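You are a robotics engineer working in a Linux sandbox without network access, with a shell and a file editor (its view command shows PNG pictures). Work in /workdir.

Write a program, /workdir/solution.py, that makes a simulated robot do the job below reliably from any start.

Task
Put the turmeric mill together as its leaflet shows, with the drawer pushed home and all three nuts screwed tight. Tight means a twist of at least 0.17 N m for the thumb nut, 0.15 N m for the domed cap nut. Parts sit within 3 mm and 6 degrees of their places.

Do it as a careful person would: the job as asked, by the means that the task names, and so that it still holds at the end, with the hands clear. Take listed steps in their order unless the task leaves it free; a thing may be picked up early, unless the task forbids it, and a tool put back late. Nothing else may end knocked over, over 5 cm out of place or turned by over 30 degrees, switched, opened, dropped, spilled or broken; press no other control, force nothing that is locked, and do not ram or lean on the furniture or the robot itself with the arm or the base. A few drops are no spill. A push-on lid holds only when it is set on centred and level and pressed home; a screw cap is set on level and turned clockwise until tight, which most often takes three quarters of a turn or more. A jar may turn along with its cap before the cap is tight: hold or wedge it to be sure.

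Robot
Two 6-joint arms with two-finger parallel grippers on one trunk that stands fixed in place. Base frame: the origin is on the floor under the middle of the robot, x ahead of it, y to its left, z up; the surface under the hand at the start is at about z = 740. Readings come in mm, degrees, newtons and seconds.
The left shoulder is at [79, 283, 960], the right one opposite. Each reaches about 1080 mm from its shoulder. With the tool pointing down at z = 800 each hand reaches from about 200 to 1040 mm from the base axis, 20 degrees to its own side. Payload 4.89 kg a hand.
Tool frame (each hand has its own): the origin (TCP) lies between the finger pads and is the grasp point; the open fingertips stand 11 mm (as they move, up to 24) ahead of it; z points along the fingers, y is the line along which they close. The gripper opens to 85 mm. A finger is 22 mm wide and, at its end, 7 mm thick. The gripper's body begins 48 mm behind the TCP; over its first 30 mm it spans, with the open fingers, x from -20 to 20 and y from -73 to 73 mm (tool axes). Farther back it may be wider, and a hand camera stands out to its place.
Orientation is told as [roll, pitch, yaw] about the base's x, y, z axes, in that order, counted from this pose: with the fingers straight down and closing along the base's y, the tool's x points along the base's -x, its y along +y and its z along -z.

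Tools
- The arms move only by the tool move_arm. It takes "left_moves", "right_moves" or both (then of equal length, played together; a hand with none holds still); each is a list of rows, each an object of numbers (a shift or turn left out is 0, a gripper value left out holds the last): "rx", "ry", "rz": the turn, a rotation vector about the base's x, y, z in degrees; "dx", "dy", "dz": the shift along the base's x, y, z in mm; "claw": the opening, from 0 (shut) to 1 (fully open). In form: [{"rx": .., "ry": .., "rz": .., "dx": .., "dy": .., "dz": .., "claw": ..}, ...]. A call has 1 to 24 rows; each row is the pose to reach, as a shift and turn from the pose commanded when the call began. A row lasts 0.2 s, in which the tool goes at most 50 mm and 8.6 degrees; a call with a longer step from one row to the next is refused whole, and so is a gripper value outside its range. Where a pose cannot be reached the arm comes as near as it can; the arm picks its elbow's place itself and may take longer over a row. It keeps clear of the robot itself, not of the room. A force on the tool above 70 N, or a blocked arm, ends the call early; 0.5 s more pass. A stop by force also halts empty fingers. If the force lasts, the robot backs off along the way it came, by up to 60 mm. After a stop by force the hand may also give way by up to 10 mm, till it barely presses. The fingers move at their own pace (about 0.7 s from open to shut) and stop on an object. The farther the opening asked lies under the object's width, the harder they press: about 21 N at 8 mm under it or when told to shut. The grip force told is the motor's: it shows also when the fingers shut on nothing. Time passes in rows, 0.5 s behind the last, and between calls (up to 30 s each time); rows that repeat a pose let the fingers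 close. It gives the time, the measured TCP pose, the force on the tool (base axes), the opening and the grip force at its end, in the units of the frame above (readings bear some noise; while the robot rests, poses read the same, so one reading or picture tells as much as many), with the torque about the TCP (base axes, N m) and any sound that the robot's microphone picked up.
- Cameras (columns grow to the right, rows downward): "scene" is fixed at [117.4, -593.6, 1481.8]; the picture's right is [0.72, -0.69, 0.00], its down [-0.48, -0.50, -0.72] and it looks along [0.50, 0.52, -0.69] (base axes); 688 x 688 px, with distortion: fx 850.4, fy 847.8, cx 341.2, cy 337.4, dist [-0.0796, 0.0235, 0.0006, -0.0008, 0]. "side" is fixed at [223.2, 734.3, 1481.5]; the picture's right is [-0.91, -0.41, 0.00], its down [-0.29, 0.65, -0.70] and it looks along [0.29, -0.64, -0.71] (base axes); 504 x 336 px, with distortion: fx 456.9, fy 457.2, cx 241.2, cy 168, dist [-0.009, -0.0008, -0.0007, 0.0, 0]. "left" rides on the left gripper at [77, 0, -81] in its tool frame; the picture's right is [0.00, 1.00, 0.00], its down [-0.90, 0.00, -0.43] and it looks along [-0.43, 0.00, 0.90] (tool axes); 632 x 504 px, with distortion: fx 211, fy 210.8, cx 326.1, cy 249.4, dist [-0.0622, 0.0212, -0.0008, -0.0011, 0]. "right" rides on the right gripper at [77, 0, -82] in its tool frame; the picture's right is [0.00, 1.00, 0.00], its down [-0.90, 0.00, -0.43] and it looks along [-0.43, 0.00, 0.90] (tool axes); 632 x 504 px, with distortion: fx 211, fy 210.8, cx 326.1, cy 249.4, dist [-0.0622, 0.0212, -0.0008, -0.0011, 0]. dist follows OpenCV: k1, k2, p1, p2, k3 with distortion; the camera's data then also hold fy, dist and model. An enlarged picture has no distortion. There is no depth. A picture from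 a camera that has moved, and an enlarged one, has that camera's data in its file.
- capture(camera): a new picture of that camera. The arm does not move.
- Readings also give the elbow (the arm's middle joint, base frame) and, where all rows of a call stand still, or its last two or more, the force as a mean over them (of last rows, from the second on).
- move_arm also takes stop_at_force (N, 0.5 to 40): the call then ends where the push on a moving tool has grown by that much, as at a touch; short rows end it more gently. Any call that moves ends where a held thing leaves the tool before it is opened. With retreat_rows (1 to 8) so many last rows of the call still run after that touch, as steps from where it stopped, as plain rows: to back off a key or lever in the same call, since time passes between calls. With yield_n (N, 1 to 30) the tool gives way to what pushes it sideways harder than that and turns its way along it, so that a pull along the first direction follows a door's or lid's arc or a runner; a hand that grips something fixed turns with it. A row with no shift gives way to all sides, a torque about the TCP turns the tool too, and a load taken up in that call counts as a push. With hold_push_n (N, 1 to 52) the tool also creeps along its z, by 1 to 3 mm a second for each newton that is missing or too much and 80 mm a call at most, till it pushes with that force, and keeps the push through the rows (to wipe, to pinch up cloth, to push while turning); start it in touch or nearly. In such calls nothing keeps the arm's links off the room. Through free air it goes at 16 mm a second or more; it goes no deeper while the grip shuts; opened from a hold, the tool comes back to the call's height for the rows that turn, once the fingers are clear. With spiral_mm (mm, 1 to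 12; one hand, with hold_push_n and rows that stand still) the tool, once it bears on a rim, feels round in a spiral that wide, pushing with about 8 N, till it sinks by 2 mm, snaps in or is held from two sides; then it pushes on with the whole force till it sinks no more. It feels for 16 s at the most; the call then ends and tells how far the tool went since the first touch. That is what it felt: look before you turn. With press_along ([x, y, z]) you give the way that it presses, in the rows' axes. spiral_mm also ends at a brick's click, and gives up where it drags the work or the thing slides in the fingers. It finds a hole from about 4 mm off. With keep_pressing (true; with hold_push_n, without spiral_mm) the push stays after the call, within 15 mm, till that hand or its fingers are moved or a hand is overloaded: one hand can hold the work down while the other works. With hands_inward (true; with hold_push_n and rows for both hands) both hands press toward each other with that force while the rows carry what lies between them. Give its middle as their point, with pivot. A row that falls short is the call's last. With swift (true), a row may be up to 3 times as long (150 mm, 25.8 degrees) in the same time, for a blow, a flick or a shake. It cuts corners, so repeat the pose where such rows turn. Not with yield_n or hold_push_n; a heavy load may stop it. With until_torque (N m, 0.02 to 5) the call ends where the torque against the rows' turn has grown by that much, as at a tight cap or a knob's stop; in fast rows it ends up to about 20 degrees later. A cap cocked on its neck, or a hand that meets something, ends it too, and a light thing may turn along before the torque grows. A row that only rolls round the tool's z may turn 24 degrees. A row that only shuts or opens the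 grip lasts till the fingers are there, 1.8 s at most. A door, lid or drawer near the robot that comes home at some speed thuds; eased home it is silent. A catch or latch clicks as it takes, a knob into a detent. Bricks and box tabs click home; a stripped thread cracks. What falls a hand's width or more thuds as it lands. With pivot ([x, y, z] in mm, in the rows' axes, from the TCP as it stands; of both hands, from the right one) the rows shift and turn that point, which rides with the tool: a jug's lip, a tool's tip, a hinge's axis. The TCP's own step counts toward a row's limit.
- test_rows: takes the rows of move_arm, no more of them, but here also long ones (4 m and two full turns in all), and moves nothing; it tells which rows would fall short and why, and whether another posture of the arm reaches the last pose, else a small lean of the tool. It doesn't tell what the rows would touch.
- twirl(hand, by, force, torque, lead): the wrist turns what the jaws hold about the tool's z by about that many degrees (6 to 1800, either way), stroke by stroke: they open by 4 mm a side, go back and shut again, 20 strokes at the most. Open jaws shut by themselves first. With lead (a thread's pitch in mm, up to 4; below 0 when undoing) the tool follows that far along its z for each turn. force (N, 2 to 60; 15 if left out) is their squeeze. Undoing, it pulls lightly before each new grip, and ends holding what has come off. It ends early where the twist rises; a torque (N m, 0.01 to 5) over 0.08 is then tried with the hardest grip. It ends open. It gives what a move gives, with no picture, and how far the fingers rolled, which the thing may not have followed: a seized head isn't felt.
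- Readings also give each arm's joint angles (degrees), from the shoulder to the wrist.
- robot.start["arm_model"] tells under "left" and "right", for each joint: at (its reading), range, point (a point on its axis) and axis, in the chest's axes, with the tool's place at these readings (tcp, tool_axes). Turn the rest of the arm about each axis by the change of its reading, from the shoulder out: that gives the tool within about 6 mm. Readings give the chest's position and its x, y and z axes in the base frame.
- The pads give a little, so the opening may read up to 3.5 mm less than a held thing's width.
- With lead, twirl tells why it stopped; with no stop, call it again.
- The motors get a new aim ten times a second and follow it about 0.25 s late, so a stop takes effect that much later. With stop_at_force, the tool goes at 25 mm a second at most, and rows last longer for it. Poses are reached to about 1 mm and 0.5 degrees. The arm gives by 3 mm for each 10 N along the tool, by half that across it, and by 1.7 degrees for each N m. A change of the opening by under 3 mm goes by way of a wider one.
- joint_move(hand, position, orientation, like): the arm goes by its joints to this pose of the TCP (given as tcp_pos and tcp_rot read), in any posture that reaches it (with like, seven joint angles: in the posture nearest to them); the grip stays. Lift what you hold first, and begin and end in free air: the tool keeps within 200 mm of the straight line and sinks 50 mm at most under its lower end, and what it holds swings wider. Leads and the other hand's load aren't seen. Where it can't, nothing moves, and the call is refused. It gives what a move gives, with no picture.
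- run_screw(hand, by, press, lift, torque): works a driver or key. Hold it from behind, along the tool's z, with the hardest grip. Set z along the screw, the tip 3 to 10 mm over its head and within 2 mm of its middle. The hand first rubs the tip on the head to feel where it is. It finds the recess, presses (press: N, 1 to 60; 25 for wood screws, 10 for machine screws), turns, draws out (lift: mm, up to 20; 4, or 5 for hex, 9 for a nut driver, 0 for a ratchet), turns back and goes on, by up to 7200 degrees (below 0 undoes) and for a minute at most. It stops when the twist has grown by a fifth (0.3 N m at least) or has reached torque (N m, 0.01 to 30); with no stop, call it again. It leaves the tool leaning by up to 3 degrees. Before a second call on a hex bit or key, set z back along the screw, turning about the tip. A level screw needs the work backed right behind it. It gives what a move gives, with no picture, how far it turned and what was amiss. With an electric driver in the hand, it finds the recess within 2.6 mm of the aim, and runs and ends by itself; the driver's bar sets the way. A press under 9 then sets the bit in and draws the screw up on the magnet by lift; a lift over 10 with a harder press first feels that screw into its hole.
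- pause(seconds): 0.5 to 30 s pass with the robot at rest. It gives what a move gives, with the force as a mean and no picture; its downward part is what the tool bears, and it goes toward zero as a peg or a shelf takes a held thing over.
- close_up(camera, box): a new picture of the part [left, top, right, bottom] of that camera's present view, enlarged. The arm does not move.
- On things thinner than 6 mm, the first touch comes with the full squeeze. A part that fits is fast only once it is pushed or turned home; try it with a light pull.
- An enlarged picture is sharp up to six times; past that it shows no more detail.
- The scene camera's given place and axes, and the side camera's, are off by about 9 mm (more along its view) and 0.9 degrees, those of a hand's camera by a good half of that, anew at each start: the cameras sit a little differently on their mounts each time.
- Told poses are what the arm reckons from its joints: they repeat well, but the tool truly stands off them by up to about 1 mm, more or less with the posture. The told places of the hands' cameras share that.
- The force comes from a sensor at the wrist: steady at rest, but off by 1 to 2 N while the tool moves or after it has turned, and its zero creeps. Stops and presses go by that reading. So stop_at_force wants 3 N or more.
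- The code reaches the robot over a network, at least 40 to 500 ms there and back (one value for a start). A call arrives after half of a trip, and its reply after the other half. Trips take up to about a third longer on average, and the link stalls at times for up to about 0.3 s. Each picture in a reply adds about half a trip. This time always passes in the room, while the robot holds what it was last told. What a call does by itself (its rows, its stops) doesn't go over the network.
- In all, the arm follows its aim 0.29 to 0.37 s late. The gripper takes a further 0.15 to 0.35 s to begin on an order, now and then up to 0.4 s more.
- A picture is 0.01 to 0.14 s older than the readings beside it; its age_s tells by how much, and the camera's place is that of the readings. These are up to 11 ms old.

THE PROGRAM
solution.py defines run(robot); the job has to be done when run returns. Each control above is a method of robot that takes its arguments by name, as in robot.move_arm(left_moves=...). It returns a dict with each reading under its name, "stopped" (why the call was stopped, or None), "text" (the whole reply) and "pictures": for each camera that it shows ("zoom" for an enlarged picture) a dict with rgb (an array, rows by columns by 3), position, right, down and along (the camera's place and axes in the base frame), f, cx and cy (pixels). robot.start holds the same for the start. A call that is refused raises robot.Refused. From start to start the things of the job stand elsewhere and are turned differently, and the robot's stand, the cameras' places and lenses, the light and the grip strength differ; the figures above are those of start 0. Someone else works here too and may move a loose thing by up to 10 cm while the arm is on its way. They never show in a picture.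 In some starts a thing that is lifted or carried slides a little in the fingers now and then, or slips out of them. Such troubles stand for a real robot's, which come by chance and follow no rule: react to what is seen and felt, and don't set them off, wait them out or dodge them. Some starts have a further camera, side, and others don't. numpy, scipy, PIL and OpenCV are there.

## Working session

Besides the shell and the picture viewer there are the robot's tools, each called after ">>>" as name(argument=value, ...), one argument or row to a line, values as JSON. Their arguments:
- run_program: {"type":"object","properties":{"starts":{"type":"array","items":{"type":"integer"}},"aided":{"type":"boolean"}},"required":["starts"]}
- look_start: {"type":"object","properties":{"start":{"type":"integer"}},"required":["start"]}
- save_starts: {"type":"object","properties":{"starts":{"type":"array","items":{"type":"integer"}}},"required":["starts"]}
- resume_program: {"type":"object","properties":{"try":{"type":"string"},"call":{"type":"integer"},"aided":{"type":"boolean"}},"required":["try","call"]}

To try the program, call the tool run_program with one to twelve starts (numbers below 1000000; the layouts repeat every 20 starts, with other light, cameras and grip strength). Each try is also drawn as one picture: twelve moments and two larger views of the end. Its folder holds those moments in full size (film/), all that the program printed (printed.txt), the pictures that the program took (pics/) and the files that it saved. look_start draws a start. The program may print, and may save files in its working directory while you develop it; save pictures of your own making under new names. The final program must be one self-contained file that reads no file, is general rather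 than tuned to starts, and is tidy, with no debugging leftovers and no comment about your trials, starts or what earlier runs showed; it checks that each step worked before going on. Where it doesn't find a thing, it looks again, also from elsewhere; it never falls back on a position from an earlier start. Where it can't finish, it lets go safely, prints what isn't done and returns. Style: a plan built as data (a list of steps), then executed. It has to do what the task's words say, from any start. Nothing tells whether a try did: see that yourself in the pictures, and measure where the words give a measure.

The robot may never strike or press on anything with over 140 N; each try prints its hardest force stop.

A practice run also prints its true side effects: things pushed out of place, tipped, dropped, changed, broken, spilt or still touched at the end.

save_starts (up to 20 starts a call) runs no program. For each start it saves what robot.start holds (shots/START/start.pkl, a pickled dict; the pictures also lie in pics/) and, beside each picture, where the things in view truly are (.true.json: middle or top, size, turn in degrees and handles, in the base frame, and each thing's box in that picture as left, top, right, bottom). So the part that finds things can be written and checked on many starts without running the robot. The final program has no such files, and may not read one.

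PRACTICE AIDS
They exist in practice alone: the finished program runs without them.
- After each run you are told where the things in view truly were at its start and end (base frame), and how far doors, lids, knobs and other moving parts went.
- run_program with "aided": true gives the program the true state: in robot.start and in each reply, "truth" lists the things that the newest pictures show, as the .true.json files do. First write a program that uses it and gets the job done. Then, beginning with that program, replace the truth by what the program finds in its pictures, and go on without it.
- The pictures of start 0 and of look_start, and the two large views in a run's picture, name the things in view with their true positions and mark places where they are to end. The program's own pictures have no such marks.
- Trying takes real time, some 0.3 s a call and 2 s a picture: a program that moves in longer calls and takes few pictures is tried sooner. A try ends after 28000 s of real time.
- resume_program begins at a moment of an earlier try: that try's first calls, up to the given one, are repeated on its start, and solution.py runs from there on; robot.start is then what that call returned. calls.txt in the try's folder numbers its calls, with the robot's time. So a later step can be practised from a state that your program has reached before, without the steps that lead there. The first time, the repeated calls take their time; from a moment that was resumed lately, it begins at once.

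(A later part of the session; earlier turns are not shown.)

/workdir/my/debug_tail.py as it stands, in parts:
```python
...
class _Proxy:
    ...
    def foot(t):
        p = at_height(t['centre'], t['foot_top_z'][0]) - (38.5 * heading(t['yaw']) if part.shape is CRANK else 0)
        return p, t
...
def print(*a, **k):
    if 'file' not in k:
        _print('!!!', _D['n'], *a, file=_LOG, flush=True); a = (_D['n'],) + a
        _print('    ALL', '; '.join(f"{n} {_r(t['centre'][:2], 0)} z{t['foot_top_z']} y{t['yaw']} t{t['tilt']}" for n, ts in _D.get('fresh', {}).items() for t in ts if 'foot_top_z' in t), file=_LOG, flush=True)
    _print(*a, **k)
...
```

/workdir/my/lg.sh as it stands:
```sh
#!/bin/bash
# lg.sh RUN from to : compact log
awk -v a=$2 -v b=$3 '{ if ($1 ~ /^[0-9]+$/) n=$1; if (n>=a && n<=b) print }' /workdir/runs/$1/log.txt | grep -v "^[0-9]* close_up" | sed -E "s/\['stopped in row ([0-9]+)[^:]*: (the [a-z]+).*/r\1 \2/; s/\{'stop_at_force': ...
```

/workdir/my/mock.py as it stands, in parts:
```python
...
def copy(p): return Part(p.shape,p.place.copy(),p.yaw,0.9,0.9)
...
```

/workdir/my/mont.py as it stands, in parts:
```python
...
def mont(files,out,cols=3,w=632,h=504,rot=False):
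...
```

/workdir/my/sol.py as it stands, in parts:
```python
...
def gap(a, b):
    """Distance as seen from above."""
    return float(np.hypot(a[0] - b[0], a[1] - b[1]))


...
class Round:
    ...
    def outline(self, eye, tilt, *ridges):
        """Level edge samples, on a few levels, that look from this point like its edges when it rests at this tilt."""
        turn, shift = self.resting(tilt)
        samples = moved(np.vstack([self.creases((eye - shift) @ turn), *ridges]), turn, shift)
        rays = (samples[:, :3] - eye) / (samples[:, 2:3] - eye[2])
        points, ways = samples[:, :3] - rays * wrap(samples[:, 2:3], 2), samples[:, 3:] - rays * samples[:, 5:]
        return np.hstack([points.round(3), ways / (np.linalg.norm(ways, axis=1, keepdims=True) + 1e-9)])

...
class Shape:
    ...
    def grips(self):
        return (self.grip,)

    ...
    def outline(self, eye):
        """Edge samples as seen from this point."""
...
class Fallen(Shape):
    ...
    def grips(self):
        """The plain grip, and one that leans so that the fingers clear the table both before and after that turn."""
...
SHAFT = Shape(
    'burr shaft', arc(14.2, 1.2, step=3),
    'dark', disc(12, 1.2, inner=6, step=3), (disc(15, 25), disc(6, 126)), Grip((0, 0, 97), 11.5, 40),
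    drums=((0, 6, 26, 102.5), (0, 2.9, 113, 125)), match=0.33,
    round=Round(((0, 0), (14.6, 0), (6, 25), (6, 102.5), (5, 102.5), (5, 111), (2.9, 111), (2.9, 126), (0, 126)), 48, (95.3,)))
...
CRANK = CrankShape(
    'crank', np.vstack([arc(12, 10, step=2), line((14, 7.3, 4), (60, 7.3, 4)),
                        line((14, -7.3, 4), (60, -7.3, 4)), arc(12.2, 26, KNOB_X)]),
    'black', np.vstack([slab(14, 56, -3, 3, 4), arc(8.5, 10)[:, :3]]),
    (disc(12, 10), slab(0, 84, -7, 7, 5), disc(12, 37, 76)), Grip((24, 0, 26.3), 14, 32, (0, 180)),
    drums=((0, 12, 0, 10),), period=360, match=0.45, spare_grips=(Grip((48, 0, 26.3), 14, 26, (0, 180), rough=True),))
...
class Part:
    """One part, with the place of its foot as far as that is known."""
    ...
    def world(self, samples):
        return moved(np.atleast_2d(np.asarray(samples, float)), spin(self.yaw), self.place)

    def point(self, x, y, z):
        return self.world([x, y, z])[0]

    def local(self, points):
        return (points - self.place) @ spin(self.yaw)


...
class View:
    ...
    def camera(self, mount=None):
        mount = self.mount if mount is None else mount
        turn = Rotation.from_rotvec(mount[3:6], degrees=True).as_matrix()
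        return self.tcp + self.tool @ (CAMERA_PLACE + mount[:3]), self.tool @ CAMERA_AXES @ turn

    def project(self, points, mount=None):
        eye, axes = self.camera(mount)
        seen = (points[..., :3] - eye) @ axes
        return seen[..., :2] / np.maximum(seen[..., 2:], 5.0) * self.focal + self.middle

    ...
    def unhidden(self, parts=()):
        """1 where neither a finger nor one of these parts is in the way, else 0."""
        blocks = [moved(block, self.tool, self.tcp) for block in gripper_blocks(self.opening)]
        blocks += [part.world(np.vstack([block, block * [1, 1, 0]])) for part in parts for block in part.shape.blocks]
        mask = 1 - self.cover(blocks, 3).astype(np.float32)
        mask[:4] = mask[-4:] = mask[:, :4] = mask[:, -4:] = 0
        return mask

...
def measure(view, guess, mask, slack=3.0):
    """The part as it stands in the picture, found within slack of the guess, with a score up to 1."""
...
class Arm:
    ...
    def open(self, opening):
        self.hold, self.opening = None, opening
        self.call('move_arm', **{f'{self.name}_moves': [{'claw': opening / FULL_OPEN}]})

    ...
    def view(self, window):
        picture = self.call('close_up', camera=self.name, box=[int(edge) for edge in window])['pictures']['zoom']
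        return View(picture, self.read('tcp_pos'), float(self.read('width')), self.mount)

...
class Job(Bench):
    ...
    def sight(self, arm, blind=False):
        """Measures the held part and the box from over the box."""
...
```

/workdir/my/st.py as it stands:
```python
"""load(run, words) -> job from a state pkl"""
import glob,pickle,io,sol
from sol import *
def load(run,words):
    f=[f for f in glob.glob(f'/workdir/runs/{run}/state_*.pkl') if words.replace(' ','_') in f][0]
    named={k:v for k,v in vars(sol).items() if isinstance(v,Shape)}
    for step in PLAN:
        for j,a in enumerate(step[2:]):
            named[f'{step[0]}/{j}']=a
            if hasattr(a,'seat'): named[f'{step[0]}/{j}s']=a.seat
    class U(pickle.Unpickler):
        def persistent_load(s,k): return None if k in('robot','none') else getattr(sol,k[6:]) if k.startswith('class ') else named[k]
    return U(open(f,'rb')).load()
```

```bash
cd /workdir/my; cat > t22.py <<'EOF'
from st import *; import rd; from mont import mont
run='023_start59'
sh=CRANK.rests
ims=[]
for n,(p,y) in ((341,([800.4,-121.6,740.3],63.3)),(346,([800.7,-120.4,740.3],65.7))):
    v=rd.view(run,n)
    best=max((measure(v,Part(s,np.array(p),y),v.unhidden(),3) for s in sh[1:]),key=lambda q:q.score)
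    print(best.shape.lean,best.place,best.yaw,best.score)
    im=cv2.resize(v.rgb[:,:,::-1],None,fx=2,fy=2,interpolation=cv2.INTER_CUBIC); raw=im.copy()
    for a,b in v.project(best.world(best.shape.outline(best.local(v.camera()[0])))): cv2.circle(im,(int(2*a+.5),int(2*b+.5)),1,(255,0,0),-1)
    c=tuple(map(float,2*v.project(best.point(0,best.shape.foot[1]/2,10))))
    ims+=[cv2.getRectSubPix(raw,(640,500),c),cv2.getRectSubPix(im,(640,500),c)]
mont(ims,'a.jpg',2,640,500)
g=best.shape.grips[1]; print(g.spot,g.pitch,g.opening)
EOF
python3 t22.py; grep -n "^ *ALL" ../runs/023_start59/log.txt | tail -1 | tr ';' '\n' | grep crank; grep -c . ../runs/023_start59/log.txt; bash lg.sh 023_start59 362 565 150 | grep "move<pick<fetch 16" | awk '{print $1,$7,$8,$10,$14,$16,$17}' | head -14
```

```text
90 [ 800.3245778  -121.57723285  740.3       ] 63.29270427115971 0.8508776426315308
90 [ 800.71127608 -120.40486853  740.3       ] 65.68062112440613 0.6949824690818787
(np.float64(7.509561743055899), 0, np.float64(28.833646451958522)) 26.333333333333332 45
 mill crank [763.0, -110.0] z[735.0, 770.0] y-27.0 t79
894
368 [804.7,-114.3,782.8] [-0.3,-26.0,-114.3] [0.9,-1.0,0.0] 45.3 STOP r16
373 [804.6,-113.8,785.4] [-0.1,-26.6,-114.3] [0.6,0.5,0.3] 45.3 STOP r15
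378 [804.9,-114.1,782.9] [-0.4,-26.0,-114.1] [1.0,-0.4,-0.3] 44.7 STOP r16
388 [804.5,-114.5,782.5] [-0.2,-26.4,-114.6] [3.8,0.5,-0.6] 44.4 STOP r16
393 [804.4,-114.5,785.3] [-0.1,-26.3,-114.0] [0.4,0.5,0.8] 44.7 STOP r15
398 [804.4,-113.9,786.1] [-0.1,-26.3,-114.0] [1.1,-0.1,0.1] 44.7 STOP r15
408 [804.4,-114.3,783.1] [-0.3,-26.5,-113.9] [2.4,0.0,0.0] 44.4 STOP r16
413 [803.8,-114.5,786.5] [0.0,-26.2,-114.5] [1.0,-0.1,-0.1] 44.7 STOP r14
422 [804.7,-115.1,781.4] [-0.3,-26.5,-114.3] [2.3,-1.7,0.9] 44.4 STOP r16
427 [804.5,-114.5,784.5] [-0.3,-26.4,-113.8] [3.5,-0.6,-0.2] 44.4 STOP r15
432 [804.3,-113.9,786.7] [-0.1,-26.6,-114.0] [0.9,-0.8,-0.3] 45.3 STOP r15
442 [803.4,-114.0,787.5] [-0.1,-25.9,-114.5] [0.1,0.2,0.5] 44.7 STOP r14
447 [804.9,-114.9,777.1] [-1.0,-26.5,-113.9] [5.4,-0.1,-0.7] 44.4 STOP r16
452 [803.7,-113.8,787.1] [-0.1,-26.2,-114.2] [-0.2,-0.5,0.0] 45.3 STOP r15
```

View /workdir/my/a.jpg

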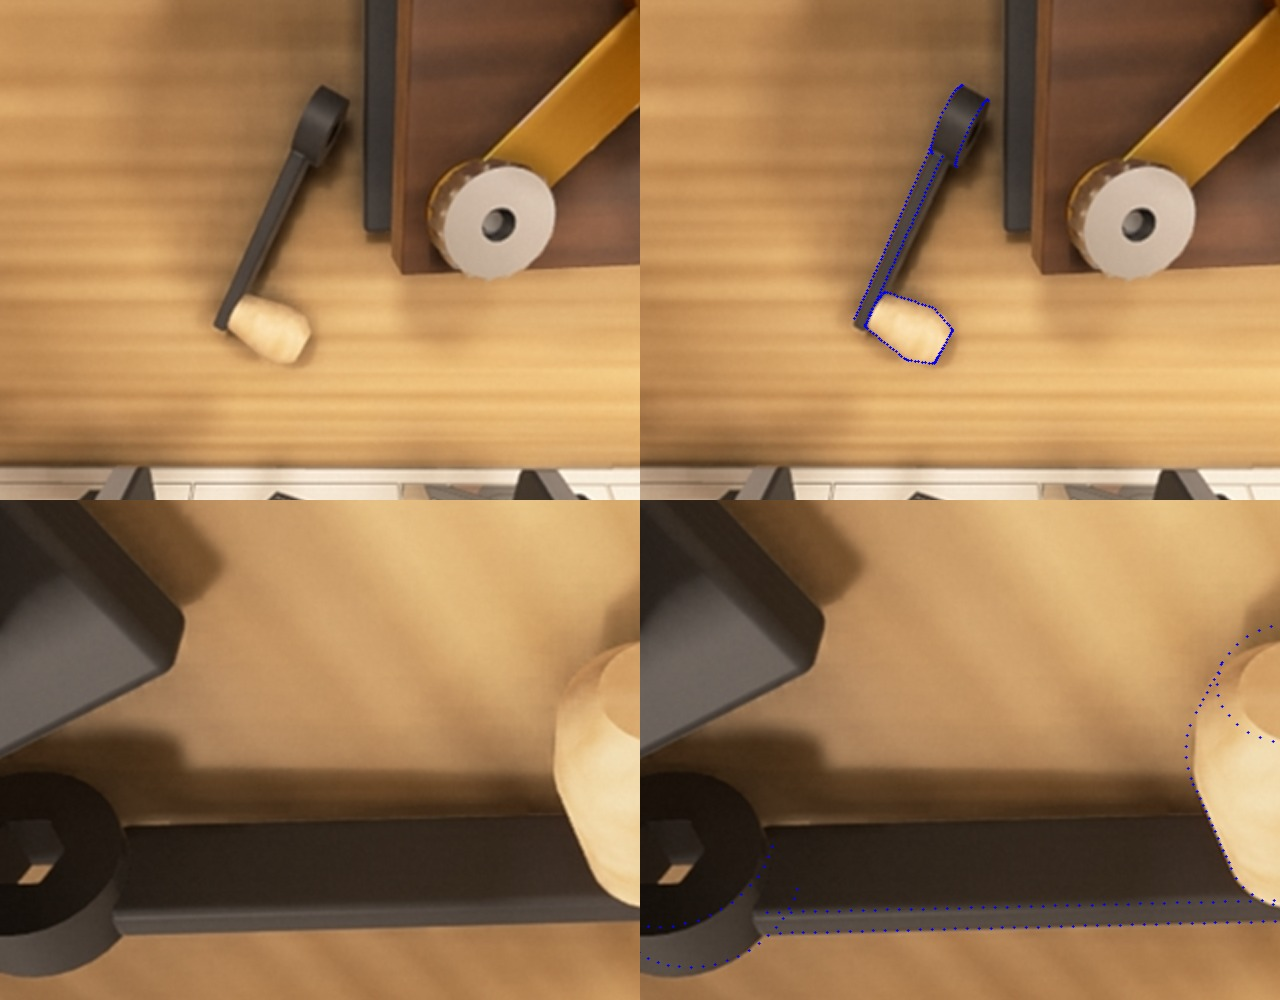

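```bash
cd /workdir/my; bash lg.sh 023_start63 338 348 260 | grep -v "^ ALL"; echo; grep -h "the held thing le" ../runs/0{17,19,20,23}_*/log.txt | grep "^[0-9]" | sed -E "s/, /,/g" | awk '{print $4,$5,$6,$7}' | grep -o "move<[a-z_<]* [0-9]* .*" | sed -E 's/\[([0-9.-]+),([0-9.-]+),([0-9.]+)\].*/\3/' | sort | awk '{printf "%s; ", $0}'
```

```text
338 723.5 r move<sits<leave 3 [669.3,-85.8,985.9] [0.1,0.0,87.9] F [0.4,0.1,0.0] T [-0.01,0.06,-0.01] w 31.8 0.1 
 T shaft -91 z800 t0 | crank 88 z903 t0 | p nut 166 z740 t0
 measure crank [668.7,-110.4,904.0] yaw 448.3 score 0.73 ERR [0.0,0.1,1.0] yaw 0.3 tilt 0 moved [-0.0,-0.2,0.0] -0.1
### screw the cap nut tight @call 339 clock 723.5 cpu 33
340 727.1 r move<travel<pick 11 [429.5,-90.4,843.5] [0.1,0.1,89.8] F [-0.1,0.4,0.2] T [-0.04,-0.01,0.01] w 40.0 0.0 
 measure cap nut [429.3,-89.7,740.6] yaw -0.0 score 0.82 ERR [0.3,0.3,0.6] yaw 0.0 tilt 0 moved [-0.6,0.6,0.0] -0.0
342 728.8 r move<pick<fetch 2 [429.1,-89.7,843.6] [0.0,0.1,90.3] F [0.2,0.1,-0.3] T [0.0,0.04,0.01] w 40.0 0.0 
343 732.6 r move<pick<fetch 15 sf5 [429.8,-89.3,768.7] [0.0,0.1,90.3] F [-0.2,0.1,-0.1] T [-0.03,-0.03,0.0] w 40.0 0.0 
344 734.3 r shut<pick<fetch 1 [429.8,-89.4,768.5] [0.0,0.1,89.8] F [0.2,-0.2,0.0] T [0.01,0.03,0.0] w 22.9 35.8 
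345 738.1 r move<travel<insert 15 [668.1,-110.3,967.2] [0.3,-0.2,123.6] F [-0.9,-0.8,0.0] T [0.13,-0.12,0.0] w 0.0 28.6 STOP ['heard: thud,thud,thud','stopped in row 15 (right hand): the held thing left the tool; the commanded pose is now the measured one']
 held ERR [539.3,345.4,893.1] yaw 0.0 tilt 155
!!! 345 Could not screw the cap nut tight: the cap nut has slipped out of the fingers.
346 739.6 r open<recover 1 [667.9,-110.5,967.2] [0.3,-0.3,123.6] F [-0.7,-1.2,-0.1] T [0.2,-0.09,0.0] w 32.9 0.1 
347 740.9 r move<recover 2 [667.8,-110.6,980.2] [0.3,-0.3,123.6] F [-0.5,-1.0,-0.2] T [0.18,-0.06,-0.01] w 32.9 0.1 
348 745.2 r move<travel<more_views 17 [605.8,-100.2,1040.0] [0.0,-0.2,0.1] F [3.0,3.4,-1.1] T [-0.65,0.42,-0.13] w 84.7 0.0 

move<insert_drawer<traced 19 {'stop_at_force': 5}; move<insert_drawer<traced 19 {'stop_at_force': 5}; move<travel<insert<fit 11 893.5; move<travel<insert<fit 11 939.3; move<travel<insert<fit 11 943.3; move<travel<insert<fit 12 939.0; move<travel<insert<fit 12 940.3; move<travel<insert<fit 13 892.4; move<travel<insert<fit 15 987.1; move<travel<insert<fit 16 885.7; move<travel<insert<fit 16 980.0; move<travel<insert<fit 17 979.0; move<travel<insert<fit 18 968.5; move<travel<insert<fit_crank 13 965.5; move<travel<insert<fit_crank 21 951.7; move<travel<insert<fit_crank 24 964.6; move<travel<insert<fit_crank 24 964.8; move<travel<insert<fit_crank 24 966.4; move<travel<insert<fit_crank 24 966.6; move<travel<insert<fit_crank 24 967.0; move<travel<insert<fit_crank 24 967.8; move<travel<insert<fit_crank 24 968.2; move<travel<insert<fit_crank 24 968.7; move<travel<insert<tighten 11 911.3; move<travel<insert<tighten 11 916.3; move<travel<insert<tighten 14 916.9; move<travel<insert<tighten 15 911.2; move<travel<insert<tighten 15 916.2; move<travel<insert<tighten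 15 967.2; move<travel<insert<tighten 17 969.3; move<travel<insert<tighten 24 911.3; move<travel<insert<tighten 24 911.5; move<travel<insert<tighten 24 941.1; move<travel<insert<tighten 24 969.8; move<travel<insert<tighten 24 970.8; move<travel<insert<tighten 24 971.0; move<travel<insert_drawer<traced 10 889.6; move<travel<insert_drawer<traced 10 889.9; move<travel<insert_drawer<traced 10 890.3; move<travel<insert_drawer<traced 24 917.2; move<travel<insert_drawer<traced 24 918.6; move<travel<insert_drawer<traced 9 891.0; move<travel<set_down<clear_way 24 782.9; move<travel<set_down<clear_way 24 788.2; move<travel<set_down<clear_way 5 789.8; move<travel<set_down<recover 20 851.8; move<travel<set_down<tip_over 24 824.0; 
```

```bash
cd /workdir/my; bash lg.sh 023_start52 322 352 170 | grep -v "^ ALL" | sed -E 's/ T \[[^]]*\]//' | grep -v "^ T" | cut -c1-150 | awk 'NR<=14 || NR>=50'
```

```text
322 663.9 l move<insert<tighten 10 sf4 [630.2,-41.8,953.6] [0.2,-0.1,79.3] F [-0.2,0.0,0.7] w 23.6 37.6 STOP r7 the force
 held ERR [0.4,1.8,-0.3] yaw 0.0 tilt 0
323 665.0 l move<insert<tighten 2 [631.7,-41.5,957.1] [-0.1,0.1,79.7] F [0.2,0.0,-1.1] w 23.6 37.5 
 held ERR [0.9,2.1,-0.8] yaw 0.0 tilt 0
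324 666.9 l move<insert<tighten 13 sf4 [631.6,-41.7,953.7] [-0.1,0.1,79.7] F [0.8,-0.3,0.6] w 23.6 38.4 STOP r7 the force
 held ERR [0.8,1.9,-1.2] yaw 0.0 tilt 0
325 668.0 l move<insert<tighten 2 [630.8,-40.9,956.7] [-0.1,0.1,79.7] F [1.0,0.0,-0.2] w 23.6 37.8 
 held ERR [0.0,1.7,-0.2] yaw 0.0 tilt 0
326 670.0 l move<insert<tighten 13 sf4 [631.0,-40.9,953.4] [-0.1,0.1,79.7] F [0.0,0.2,1.0] w 23.6 38.2 STOP r7 the force
 held ERR [0.2,1.7,-0.5] yaw 0.0 tilt 0
327 671.1 l move<insert<tighten 2 [629.6,-40.9,956.4] [-0.1,0.1,79.7] F [-0.2,-0.1,-0.4] w 23.6 37.6 
 held ERR [0.8,1.7,-0.5] yaw 0.0 tilt 0
328 673.1 l move<insert<tighten 13 sf4 [630.0,-41.0,953.4] [-0.1,0.1,79.7] F [-0.4,0.3,0.6] w 23.6 38.4 STOP r7 the force
 held ERR [0.2,1.6,-0.5] yaw 0.0 tilt 0
 held ERR [1.0,1.2,-0.6] yaw 0.0 tilt 0
347 701.5 l move<insert<tighten 2 [630.1,-44.3,956.5] [-0.1,0.1,79.7] F [0.1,0.2,-0.2] w 23.6 37.7 
 held ERR [0.3,1.3,-0.4] yaw 0.0 tilt 0
348 703.5 l move<insert<tighten 13 sf4 [630.0,-44.4,953.4] [-0.1,0.1,79.7] F [-0.4,-0.3,0.6] w 23.6 38.3 STOP r7 the force
 held ERR [0.2,2.2,-0.5] yaw 0.0 tilt 0
349 704.6 l move<insert<tighten 2 [631.7,-43.0,956.4] [-0.1,0.1,79.7] F [-0.4,0.0,-0.3] w 23.6 37.7 
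 held ERR [0.9,1.6,-1.5] yaw 0.0 tilt 0
350 706.6 l move<insert<tighten 13 sf4 [631.7,-43.3,953.3] [-0.1,0.1,79.7] F [-0.2,-0.4,1.2] w 23.6 37.9 STOP r7 the force
 held ERR [0.9,1.3,-0.6] yaw 0.0 tilt 0
!!! 350 Could not screw the cap nut tight: the cap nut did not go in.
351 710.4 l move<travel<set_down 14 [630.9,98.2,793.0] [0.1,0.2,124.5] F [1.2,-0.4,0.9] w 23.6 37.4 
 held ERR [-0.4,1.8,-0.9] yaw 0.0 tilt 0
352 714.1 l move<set_down<recover 15 sf4 [630.8,98.3,767.1] [0.1,0.2,124.6] F [0.3,0.1,0.3] w 23.6 38.0 STOP r15 the force
 held ERR [-0.5,1.9,-0.8] yaw 0.0 tilt 0
```

```bash
cd /workdir/my; for s in 51 52 53 54 55 57 58 60 61; do echo "$s: $(grep find_hexagon ../runs/023_start$s/log.txt | sed -E 's/.*float64\(([0-9.]+)\)\) true ([0-9.]+)/\1(\2)/' | tr '\n' ' ')"; done; python3 strokes.py c 023_start51 023_start52 023_start53 023_start54 023_start55 023_start57 023_start58 023_start60 023_start61 | cut -c1-420
```

```text
51: 19.7(19.0) 28.7(29.0) 
52: 8.3(6.0) 29.4(28.0) 
53: 38.4(38.0) 29.4(29.0) 
54: 7.8(8.0) 30.9(30.0) 
55: 55.1(52.0) 27.0(27.0) 
57: 49.6(49.0) 29.7(29.0) 
58: 45.1(43.0) 28.0(28.0) 
60: 21.3(18.0) 27.8(26.0) 
61: 48.4(46.0) 27.0(27.0) 
== 023_start51
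181/-160
179/19 179/18 178/18 178/17 178/16 178/16 178/15 177/15 177/14 176/13 177/13 177/13 177/13 w177/13 w177/13 w177/13 w177/13 w177/13 w177/13 w177/13 w177/13 w176/13 w176/13 w177/13 w177/13
P176/13 P176/13

== 023_start52
354/-160
358/19 358/19 357/18 357/18 357/18 356/17 356/16 356/16 355/15 355/15 354/14 355/13 356/13 356/13 w356/13 w356/13 w356/13 w356/13 w356/13 w356/13 w356/13 w356/13 w356/13 w355/13
P355/13

== 023_start53
179/-160
179/19 179/18 178/18 178/17 178/16 177/16 177/15 177/15 176/14 177/14 177/14 177/14 w177/14 w177/14 w177/14 w177/14 w177/14 w177/13 w177/13 w177/13 w177/13 w177/13 w177/13 w177/13 w177/13 w177/13 w177/13 w177/13 w177/13 w176/13 w176/13 w176/13 w176/13 w176/13 w176/13
P176/13 P176/13 P176/13

== 023_start54
59/-160
59/19 59/19 59/18 59/18 60/18 60/17 60/16 59/16 59/15 59/15 59/14 59/13 59/13 59/13 59/13 w58/13 w58/13 w58/13 w58/13 w58/13 w58/13 w58/13 w58/13 w58/13 w58/13 w58/13 w58/13 w57/13
P57/13

== 023_start55
180/-160
180/19 179/18 179/18 179/17 178/16 178/16 178/15 177/15 177/14 177/13 177/13 177/13 177/13 w177/13
P177/13

== 023_start57
179/-160
178/19 177/18 177/18 176/17 176/16 175/16 175/15 174/15 174/14 174/13 174/13 174/13 174/13 w174/13 w174/13 w174/13 w174/13 w174/13 w174/13 w174/13 w175/13 w175/13 w174/13
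P174/13

== 023_start58
180/-160
179/19 179/18 179/18 178/17 178/16 178/16 178/15 177/15 177/14 177/13 177/13 177/13 177/13 w178/13 w177/13 w177/13 w177/13 w177/13 w177/13 w177/13 w177/13 w177/13 w177/13 w177/13
P176/13 P177/13

== 023_start60
359/-160
358/19 358/19 358/18 358/18 357/18 357/17 357/16 357/16 356/15 356/15 356/14 355/13 355/13 355/13 355/13 w355/13 w355/13 w355/13 w355/13 w355/13 w355/13 w355/13 w355/13 w354/13 w354/13 w354/13 w355/13
P354/13

== 023_start61
180/-160
180/19 178/18 177/18 176/17 176/16 175/16 175/15 175/15 174/14 174/13 173/13 173/13 173/13 173/13 w173/13 w173/13 w173/13 w173/13
P173/13 P173/13
```

```bash
cd /workdir/my; bash lg.sh 023_start52 311 321 170 | grep -v "^ ALL" | sed -E 's/ T \[[^]]*\]//' | cut -c1-150; echo ...;  bash lg.sh 023_start52 353 364 170 | grep -v "^ ALL" | sed -E 's/ T \[[^]]*\]//' | cut -c1-150 | grep -A1 "measure\|insert"; echo ...;  bash lg.sh 023_start52 395 412 170 | grep -v "^ ALL" | sed -E 's/ T \[[^]]*\]//' | cut -c1-150 | grep  "measure\|insert<tighten.*sf"
```

```text
311 643.3 l move<sits<leave 3 [632.7,-65.6,984.5] [0.1,0.0,-84.7] F [0.4,0.1,-0.4] w 31.9 0.0 
 T shaft -92 z800 t2 | crank -87 z901 t4 | p nut -87 z740 t0
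 measure crank [626.1,-40.2,903.1] yaw 273.2 score 0.73 ERR [0.2,0.3,2.1] yaw 0.2 tilt 4 moved [-1.7,1.1,0.0] 3.8
### screw the cap nut tight @call 312 clock 643.3 cpu 42
313 646.5 l move<travel<pick 11 [409.5,46.8,842.4] [0.0,0.2,-79.8] F [0.6,0.3,0.1] w 40.0 0.1 
 measure cap nut [410.6,43.0,739.6] yaw 0.0 score 0.92 ERR [0.6,-0.0,-0.4] yaw 0.0 tilt 0 moved [1.0,-4.0,0.0] 0.0
315 647.8 l move<pick<fetch 2 [410.2,43.1,842.6] [0.0,0.2,-79.8] F [0.6,0.7,0.4] w 40.0 0.0 
316 651.5 l move<pick<fetch 15 sf5 [410.4,43.1,767.5] [0.0,0.2,-79.8] F [-0.1,-0.3,-0.5] w 40.0 0.0 
317 653.0 l shut<pick<fetch 1 [410.4,43.1,767.2] [0.0,0.2,-79.8] F [-0.1,-0.5,-0.2] w 23.6 37.8 
318 658.5 l move<travel<insert 24 [598.8,-29.5,969.5] [-0.1,-0.2,56.7] F [3.0,-1.5,4.7] w 23.6 38.0 
 held ERR [-0.1,0.6,-0.4] yaw 0.0 tilt 0
319 660.5 l move<travel<insert 6 [630.7,-41.4,964.1] [0.2,-0.1,79.3] F [4.0,-1.3,5.2] w 23.6 38.3 
 held ERR [0.7,0.8,-0.8] yaw 0.0 tilt 0
 measure cap nut [630.9,-40.8,936.2] yaw 159.5 score 0.91 ERR [0.9,1.2,-0.8] yaw 0.0 tilt 0 moved [0.2,0.5,0.0] -0.0
 measure box [630.2,-41.2,739.6] yaw -90.3 score 0.41 ERR [0.2,0.8,-0.4] yaw -0.3 tilt 0 moved [-0.2,0.4,0.0] -0.0
321 661.9 l move<travel<insert 2 [630.2,-41.9,963.9] [0.2,-0.1,79.3] F [3.8,-1.7,5.5] w 23.6 37.7 
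 held ERR [0.4,1.7,-0.0] yaw 0.0 tilt 0
...
 measure cap nut [630.6,98.2,739.6] yaw 204.5 score 0.80 ERR [-0.4,1.2,-0.4] yaw 0.0 tilt 0 moved [0.1,-0.7,0.0] -0.0
357 719.2 l move<pick<fetch 2 [630.5,97.9,842.7] [-0.3,0.0,124.6] F [0.2,-0.3,-0.4] w 40.4 0.2 
--
360 728.2 l move<travel<insert 15 [629.9,-41.9,964.1] [0.1,-0.3,79.6] F [-1.0,1.1,-1.8] w 23.6 37.6 
 held ERR [-0.0,1.6,-0.1] yaw 0.0 tilt 0
 measure cap nut [630.0,-41.3,935.9] yaw 159.5 score 0.89 ERR [0.0,1.7,-0.1] yaw 0.0 tilt 0 moved [0.0,0.2,0.0] -0.0
 measure box [630.3,-41.3,739.6] yaw -90.3 score 0.41 ERR [0.3,0.7,-0.4] yaw -0.3 tilt 0 moved [0.1,-0.2,0.0] 0.0
362 729.6 l move<travel<insert 2 [629.9,-41.8,964.1] [0.1,-0.3,79.6] F [-0.9,0.7,-1.6] w 23.6 37.4 
 held ERR [0.0,1.8,-0.1] yaw 0.0 tilt 0
363 731.6 l move<insert<tighten 10 sf4 [630.5,-42.3,953.8] [0.1,0.2,79.6] F [-0.3,-0.4,1.6] w 23.6 37.4 STOP r7 the force
 held ERR [0.6,1.3,-0.4] yaw 0.0 tilt 0
364 732.8 l move<insert<tighten 2 [631.3,-41.7,957.1] [0.1,0.2,79.6] F [-0.7,-0.4,-0.2] w 23.6 37.5 
 held ERR [0.4,0.9,-1.1] yaw 0.0 tilt 0
...
 measure cap nut [630.6,97.4,739.6] yaw 204.6 score 0.70 ERR [-0.4,-0.6,-0.4] yaw 0.0 tilt 0 moved [0.0,-1.5,0.0] -0.0
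 measure cap nut [631.0,-41.0,935.8] yaw 159.5 score 0.95 ERR [1.0,1.0,-0.2] yaw 0.0 tilt 0 moved [0.1,0.6,0.0] -0.0
 measure box [630.3,-41.3,739.6] yaw -90.3 score 0.44 ERR [0.3,0.7,-0.4] yaw -0.3 tilt 0 moved [-0.0,0.0,0.0] -0.0
404 799.1 l move<insert<tighten 10 sf4 [630.4,-42.9,953.7] [0.1,-0.2,79.6] F [-0.3,0.2,0.7] w 22.8 37.4 STOP r8 the force
406 802.3 l move<insert<tighten 13 sf4 [631.1,-42.2,954.0] [0.1,-0.2,79.6] F [0.4,-0.1,0.1] w 22.8 37.6 STOP r7 the force
408 805.4 l move<insert<tighten 13 sf4 [630.4,-41.4,953.9] [0.1,-0.2,79.6] F [-1.0,0.0,0.7] w 22.8 37.9 STOP r7 the force
410 808.4 l move<insert<tighten 13 sf4 [629.5,-41.1,953.9] [0.1,-0.2,79.6] F [-0.5,-0.4,0.3] w 22.8 37.7 STOP r7 the force
412 811.5 l move<insert<tighten 13 sf4 [628.8,-41.8,954.1] [0.1,-0.2,79.6] F [-0.3,0.1,0.7] w 22.8 37.8 STOP r7 the force
```

```bash
cd /workdir/my; bash lg.sh 023_start52 296 311 200 | grep -v "^ ALL" | sed -E 's/ T \[[^]]*\]//' | cut -c1-170; for s in 51 53 54 55 57 58 60 61 63; do grep -A3 "move<sits<leave<hand_over" ../runs/023_start$s/log.txt | grep "measure crank\|  T " | sed -E 's/  +/ /g; s/, /,/g' | tr '\n' ' ' | cut -c1-190; echo; done;  for s in 22 40 41 42 43 44 45 46 47 48 49 50; do grep -A3 "move<sits<leave<hand_over" ../runs/020_start$s/log.txt | grep "measure crank\|  T " | sed -E 's/  +/ /g; s/, /,/g' | tr '\n' ' ' | cut -c1-190; echo; done
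```

```text
296 607.4 l move<travel<pick 2 [449.8,470.0,1046.5] [0.1,-0.1,0.2] F [0.9,-0.9,0.5] w 32.9 0.0 
297 612.7 l move<travel<pick 23 [737.7,-167.8,840.9] [-0.2,0.1,-88.0] F [-1.2,0.2,-1.4] w 32.9 0.1 
 measure crank [737.6,-142.6,739.6] yaw 271.7 score 0.78 ERR [-0.7,0.9,-0.4] yaw 0.7 tilt 0 moved [-0.1,1.8,0.0] -0.1
299 614.1 l move<pick<fetch 2 [738.5,-167.4,841.2] [-0.2,0.1,-88.5] F [-0.8,-0.2,-2.2] w 32.9 0.1 
300 618.0 l move<pick<fetch 16 sf5 [737.7,-166.5,765.8] [-0.2,0.1,-88.5] F [0.0,0.4,0.3] w 32.9 0.0 
301 619.5 l shut<pick<fetch 1 [737.7,-166.4,766.0] [0.1,-0.3,-88.5] F [0.0,0.9,0.8] w 13.9 37.8 
302 622.8 l move<travel<insert 13 [629.9,-65.0,961.7] [0.0,-0.1,-90.4] F [-0.4,0.0,-0.1] w 13.9 38.0 
 held ERR [0.1,0.4,-0.5] yaw -0.4 tilt 0
 measure crank [629.9,-41.1,935.5] yaw 263.5 score 0.72 ERR [-0.1,0.4,-0.5] yaw -6.5 tilt 0 moved [-0.3,-0.1,0.0] -5.9
 measure box [630.4,-41.5,739.6] yaw -90.3 score 0.82 ERR [0.4,0.5,-0.4] yaw -0.3 tilt 0 moved [0.1,-0.2,0.0] 0.0
304 625.0 l move<travel<insert 6 [632.9,-65.1,961.7] [0.0,-0.1,-85.0] F [-0.1,-0.2,-0.1] w 13.9 37.7 
 held ERR [-0.1,0.3,0.5] yaw -5.9 tilt 0
305 629.4 l move<insert<fit_crank 18 sf3 [632.9,-65.2,929.3] [0.0,-0.1,-85.0] F [-0.3,-0.5,0.1] w 13.9 37.6 STOP r18 the force
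 held ERR [-0.1,0.2,0.1] yaw -5.9 tilt 0
306 633.5 r move<travel<hand_over 17 [627.2,-233.7,997.3] [-0.2,-60.2,89.3] F [-0.8,1.6,-1.3] w 44.9 0.1 
 T shaft -92 z800 t0 | crank -85 z903 t0 | p nut -87 z740 t0
307 634.8 r move<hand_over<fit_crank 3 [628.3,-173.6,962.1] [-0.2,-60.2,89.3] F [-0.6,0.9,-1.6] w 44.9 0.1 
 T shaft -92 z800 t0 | crank -85 z903 t0 | p nut -87 z740 t0
308 637.7 r move<hand_over<fit_crank 11 sf6 [629.0,-129.7,937.1] [0.4,-59.8,88.7] F [0.1,0.0,0.5] w 44.9 0.0 
 T shaft -92 z800 t0 | crank -85 z903 t0 | p nut -87 z740 t0
309 639.2 r shut<hand_over<fit_crank 1 [631.7,-131.8,938.7] [-0.4,-59.8,89.1] F [9.4,-2.1,1.7] w 23.6 37.6 
 T shaft -92 z800 t1 | crank -86 z902 t4 | p nut -87 z740 t0
310 642.0 l open<let_go<leave 1 [628.6,-64.2,929.3] [-0.4,0.5,-86.2] F [0.2,0.5,-0.5] w 31.9 0.1 
 T shaft -92 z800 t2 | crank -87 z901 t4 | p nut -87 z740 t0
311 643.3 l move<sits<leave 3 [632.7,-65.6,984.5] [0.1,0.0,-84.7] F [0.4,0.1,-0.4] w 31.9 0.0 
 T shaft -92 z800 t2 | crank -87 z901 t4 | p nut -87 z740 t0
 T shaft -91 z800 t0 | crank 88 z900 t3 | p nut 106 z740 t0  measure crank [569.3,33.8,903.0] yaw 447.9 score 0.72 ERR [0.7,0.3,3.0] yaw -0.1 tilt 3 moved [-0.1,-0.3,0.0] -0.7 

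 T shaft -91 z800 t1 | crank 90 z898 t4 | p nut 163 z740 t0  measure crank [663.9,-25.8,903.4] yaw 90.1 score 0.73 ERR [-0.1,-0.3,5.4] yaw 0.1 tilt 4 moved [0.7,-0.0,0.0] 0.7 

 T shaft -30 z800 t0 | crank -89 z903 t0 | p nut 131 z740 t0  measure crank [505.4,38.3,902.9] yaw -88.6 score 0.73 ERR [0.1,-0.1,-0.1] yaw 0.4 tilt 0 moved [0.1,-0.1,0.0] 0.5 

 T shaft -93 z800 t0 | crank 87 z903 t0 | p nut 51 z740 t0  measure crank [619.6,-29.4,903.5] yaw 447.6 score 0.70 ERR [0.6,0.0,0.5] yaw 0.6 tilt 0 moved [0.3,0.1,0.0] 0.8 

 T shaft -91 z800 t0 | crank 90 z903 t0 | p nut -52 z740 t0  measure crank [629.5,-18.7,903.5] yaw 451.1 score 0.75 ERR [-0.5,-0.2,0.5] yaw 1.1 tilt 0 moved [-0.2,-0.1,0.0] 1.2 

 T shaft -92 z800 t0 | crank 88 z903 t0 | p nut -2 z740 t0  measure crank [668.2,-57.6,903.5] yaw 448.2 score 0.72 ERR [-0.5,0.9,0.5] yaw 0.2 tilt 0 moved [0.2,0.2,0.0] 0.1 

 T shaft -94 z800 t0 | crank -92 z903 t0 | p nut -6 z740 t0  measure crank [569.3,-16.9,903.4] yaw -92.0 score 0.65 ERR [0.9,-0.4,0.4] yaw -0.0 tilt 0 moved [0.8,-0.1,0.0] 0.2 

 T shaft -93 z800 t0 | crank 87 z903 t0 | p nut -75 z740 t0  measure crank [605.9,-117.9,904.8] yaw 447.2 score 0.70 ERR [-0.1,-0.5,1.8] yaw 0.2 tilt 0 moved [-0.0,0.5,0.0] 0.2 

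 T shaft -91 z800 t0 | crank 88 z903 t0 | p nut 166 z740 t0  measure crank [668.7,-110.4,904.0] yaw 448.3 score 0.73 ERR [0.0,0.1,1.0] yaw 0.3 tilt 0 moved [-0.0,-0.2,0.0] -0.1 

 T shaft -90 z800 t1 | crank 92 z903 t0 | p nut -140 z740 t0  measure crank [650.9,-73.9,903.7] yaw 452.4 score 0.69 ERR [-0.4,0.6,0.7] yaw 0.4 tilt 0 moved [0.5,0.0,0.0] 2.2 

 T shaft -102 z800 t0 | crank -90 z903 t0 | p nut -54 z740 t0  measure crank [568.8,-17.0,903.9] yaw 269.4 score 0.66 ERR [0.8,0.5,0.9] yaw -0.6 tilt 0 moved [0.5,0.1,0.0] -0.6 

 T shaft 11 z800 t0 | crank 90 z903 t0 | p nut -75 z740 t0  measure crank [606.6,-117.1,904.0] yaw 450.0 score 0.75 ERR [0.6,0.4,1.0] yaw -0.0 tilt 0 moved [0.2,0.1,0.0] 0.0 

 T shaft -90 z800 t0 | crank 91 z903 t0 | p nut -145 z740 t0  measure crank [650.3,-72.9,903.9] yaw 451.4 score 0.63 ERR [-0.4,0.6,0.9] yaw 0.4 tilt 0 moved [0.4,-0.1,0.0] 1.2 

 T shaft -119 z800 t0 | crank 90 z905 t0 | p nut 168 z740 t0  measure crank [667.0,-109.2,905.5] yaw 449.5 score 0.74 ERR [-0.0,0.3,0.5] yaw -0.5 tilt 0 moved [-0.0,0.1,0.0] -0.4 

 T shaft -66 z800 t0 | crank 90 z903 t0 | p nut -15 z740 t0  measure crank [663.1,-30.4,903.1] yaw 90.7 score 0.71 ERR [0.1,0.1,0.1] yaw 0.7 tilt 0 moved [0.3,-0.1,0.0] 0.5 

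 T shaft -57 z800 t0 | crank 90 z903 t0 | p nut 4 z740 t0  measure crank [642.0,108.6,903.8] yaw 449.9 score 0.69 ERR [-1.0,1.1,0.8] yaw -0.1 tilt 0 moved [-0.2,0.5,0.0] -0.1 

 T shaft -73 z800 t0 | crank 90 z903 t0 | p nut -134 z740 t0  measure crank [631.5,-24.5,903.9] yaw 450.4 score 0.76 ERR [0.5,0.0,0.9] yaw 0.4 tilt 0 moved [0.0,0.2,0.0] 0.3 

 T shaft -85 z800 t1 | crank -92 z903 t0 | p nut 78 z740 t0  measure crank [545.8,41.1,903.7] yaw -91.5 score 0.68 ERR [0.5,-0.3,0.7] yaw 0.5 tilt 0 moved [1.2,-0.5,0.0] -1.5 

 T shaft -95 z800 t0 | crank 90 z903 t0 | p nut -7 z740 t0  measure crank [655.0,13.3,903.2] yaw 450.2 score 0.70 ERR [0.0,-0.2,0.2] yaw 0.2 tilt 0 moved [0.8,0.4,0.0] 0.4 

 T shaft -68 z800 t0 | crank 90 z903 t0 | p nut -62 z740 t0  measure crank [467.4,-66.3,903.6] yaw 450.7 score 0.62 ERR [0.4,0.2,0.6] yaw 0.7 tilt 0 moved [0.2,-0.1,0.0] 0.8 

 T shaft -113 z800 t1 | crank 91 z904 t0 | p nut -119 z740 t0  measure crank [460.5,-49.2,904.6] yaw 450.7 score 0.74 ERR [-0.2,0.3,0.6] yaw -0.3 tilt 0 moved [0.6,0.4,0.0] 0.7 
```

```bash
cd /workdir/my; bash lg.sh 023_start60 43 50 200 | grep -v "^ ALL" | sed -E 's/ T \[[^]]*\]//' | cut -c1-150; echo; for f in ../runs/0{20,23}_*/log.txt; do grep -B2 "^!!!.*has slid" $f | grep "measure" | sed -E "s/  +/ /g; s/, /,/g; s/\[[0-9.]+,[0-9.-]+,[0-9.]+\] yaw [0-9.-]+//" | sed "s|^|$(echo $f | cut -c9-19)|"; done
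```

```text
43 101.7 l move<travel<insert_drawer 17 [532.7,-13.1,895.7] [0.0,0.1,-6.4] F [-0.8,-1.1,-2.8] w 72.0 33.6 
 held ERR [0.8,-0.0,0.4] yaw -0.4 tilt 0
 measure drawer [567.0,-16.8,859.4] yaw 263.6 score 0.64 ERR [0.0,0.2,0.4] yaw -0.4 tilt 0 moved [-0.8,0.3,0.0] 0.2
 measure box [568.1,-17.4,739.8] yaw -96.7 score 0.40 ERR [0.1,-0.4,-0.2] yaw 0.3 tilt 0 moved [0.6,-0.7,0.0] -0.2
45 104.7 l move<travel<insert_drawer 7 [398.8,2.5,846.1] [-0.1,-0.1,-6.8] F [-1.0,-1.2,-2.2] w 72.0 33.0 
 held ERR [0.1,0.6,6.8] yaw 0.4 tilt 4
46 107.8 l move<insert_drawer<traced 11 sf5 [398.3,2.5,793.1] [-0.1,0.0,-6.8] F [0.1,0.0,-0.6] w 72.0 33.9 
 held ERR [-0.4,-0.4,6.8] yaw 0.4 tilt 4
47 109.5 l move<insert_drawer<traced 19 sf5 [405.5,1.8,792.9] [-0.1,0.1,-6.7] F [-2.1,0.3,-1.2] w 72.0 34.2 STOP r4 the force
 held ERR [-0.2,-0.0,6.6] yaw 0.5 tilt 4
48 110.9 l move<insert_drawer<traced 2 [398.9,2.4,792.6] [-0.1,-0.1,-6.8] F [0.4,0.2,-0.5] w 72.0 34.1 
 held ERR [0.2,0.5,6.3] yaw 0.4 tilt 4
!!! 48 Could not slide the drawer in: the drawer caught on the box.
49 115.9 l move<travel<set_down 19 [333.4,137.4,801.2] [-0.1,-0.1,-97.1] F [-0.7,-1.5,-2.1] w 72.0 33.7 
 held ERR [0.4,-0.9,10.9] yaw 0.1 tilt 6
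50 119.9 l move<set_down<recover 15 sf4 [334.3,137.6,776.6] [-0.1,-0.5,-97.0] F [0.3,0.0,0.4] w 72.0 33.7 STOP r15 the force
 held ERR [0.3,0.3,0.3] yaw 0.2 tilt 0

020_start22 measure cap nut  score 0.83 ERR [-1.5,0.7,-0.9] yaw 0.0 tilt 0 moved [-1.5,1.7,0.0] 0.0
020_start40 measure cap nut  score 0.73 ERR [-1.1,2.3,0.7] yaw 0.0 tilt 1 moved [-1.0,1.5,0.0] -0.0
020_start41 measure burr shaft  score 0.61 ERR [2.4,0.3,-0.2] yaw 0.0 tilt 0 moved [1.9,-0.3,0.0] 0.0
020_start42 measure drawer  score 0.49 ERR [1.5,-0.2,0.2] yaw -0.1 tilt 0 moved [-2.9,-0.1,0.0] -0.1
020_start42 measure ring burr  score 0.54 ERR [-3.1,-1.4,4.6] yaw 0.0 tilt 0 moved [-3.0,-1.4,0.0] 0.0
020_start46 measure burr shaft  score 0.46 ERR [-0.8,1.3,0.4] yaw 0.0 tilt 0 moved [-0.3,1.8,0.0] -0.0
020_start46 measure burr shaft  score 0.41 ERR [-1.0,2.4,0.5] yaw 0.0 tilt 0 moved [-1.2,1.8,0.0] -0.0
020_start46 measure burr shaft  score 0.48 ERR [-2.0,2.9,-0.1] yaw 0.0 tilt 0 moved [-2.3,3.1,0.0] -0.0
020_start46 measure burr shaft  score 0.42 ERR [-2.7,2.7,-0.2] yaw 0.0 tilt 0 moved [-2.3,2.7,0.0] 0.0
020_start48 measure drawer  score 0.61 ERR [-2.5,-0.3,3.3] yaw -0.6 tilt 7 moved [-1.1,-1.6,0.0] -2.1
020_start50 measure collar  score 0.76 ERR [3.0,-0.1,-3.7] yaw 0.0 tilt 0 moved [2.8,-0.4,0.0] -0.0
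023_start52 measure drawer  score 0.69 ERR [7.8,0.1,-0.0] yaw 0.3 tilt 0 moved [2.8,0.1,0.0] 0.3
023_start59 measure collar  score 0.66 ERR [-2.3,-0.1,5.7] yaw 0.0 tilt 1 moved [-2.3,-0.2,0.0] -0.0
023_start60 measure ring burr  score 0.39 ERR [-3.7,0.7,6.7] yaw 0.0 tilt 0 moved [-2.8,0.8,0.0] -0.0
023_start60 measure cap nut  score 0.78 ERR [1.0,2.0,-0.2] yaw 0.0 tilt 1 moved [1.4,1.0,0.0] 0.0
```

```bash
cd /workdir/my; cat > held.py <<'EOF'
"""labelled pictures of held parts at sight()"""
import glob,pickle,os,numpy as np, rd
NAMES={'box': 'mill box', 'drawer': 'mill drawer', 'hopper': 'mill hopper', 'lid': 'hopper lid', 'collar': 'grind collar', 'crank': 'mill crank', 'cap nut': 'domed cap nut'}
def data(name,where='sight'):
    out=[]
    for d in sorted(glob.glob('/workdir/runs/0[0-9][0-9]_*')):
        run=os.path.basename(d)
        if run<'017' or not os.path.exists(d+'/views.pkl'): continue
        V=pickle.load(open(d+'/views.pkl','rb'))
        tr={n:w[1] for n,_,_,w in V if len(w)==2}
        for n,_,_,w in V:
            if len(w)==4 and w[0]==name and w[3].split('<')[0]==where and tr.get(n) and NAMES.get(name,name) in tr[n]:
                t=min(tr[n][NAMES.get(name,name)],key=lambda t:np.hypot(*(np.array(t['centre'][:2])-w[1][:2])))
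                out.append((run,n,w[1],w[2],t))
    return out
EOF
cat > t23.py <<'EOF'
import held, rd
from sol import *; from mont import mont
D=held.data('burr shaft'); R=[]
for run,n,p,g,t in D:
    v=rd.view(run,n); s=measure(v,Part(SHAFT,p,g),v.unhidden(),2.4)
    im=cv2.resize(v.rgb[:,:,::-1],None,fx=3,fy=3,interpolation=cv2.INTER_CUBIC)
    for a,b in v.project(s.world(SHAFT.outline(s.local(v.camera()[0])))): cv2.circle(im,(int(3*a+1),int(3*b+1)),1,(255,0,0),-1)
    R.append((gap(s.place,p),gap(s.place,t['centre']),gap(p,t['centre']),s.clarity,t['tilt'],run,n,cv2.getRectSubPix(im,(320,500),tuple(map(float,3*v.project(s.point(0,0,60)))))))
R.sort(key=lambda r:-r[0])
for r in R[:10]: print(np.round(r[:5],2),r[5:7])
print(len(R),np.mean([r[:4] for r in R],0).round(2))
mont([r[7] for r in R[:6]+R[-2:]],'a.jpg',4,320,500)
EOF
python3 t23.py
```

```text
[3.87 3.49 0.39 0.48 0.  ] ('020_start46', 95)
[3.52 3.81 0.36 0.42 0.  ] ('020_start46', 106)
[2.2  2.58 0.62 0.41 0.  ] ('020_start46', 84)
[1.91 2.46 0.81 0.61 0.  ] ('020_start41', 114)
[1.85 1.55 0.72 0.46 0.  ] ('020_start46', 73)
[1.39 1.15 0.67 0.56 0.  ] ('017_start10', 87)
[1.38 1.09 0.83 0.57 0.  ] ('017_start1', 73)
[1.29 0.48 1.58 0.73 0.  ] ('020_start45', 73)
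[1.23 0.53 1.03 0.73 0.  ] ('017_start5', 99)
[1.17 0.89 1.52 0.64 0.  ] ('017_start4', 95)
51 [0.75 0.93 0.74 0.62]
```

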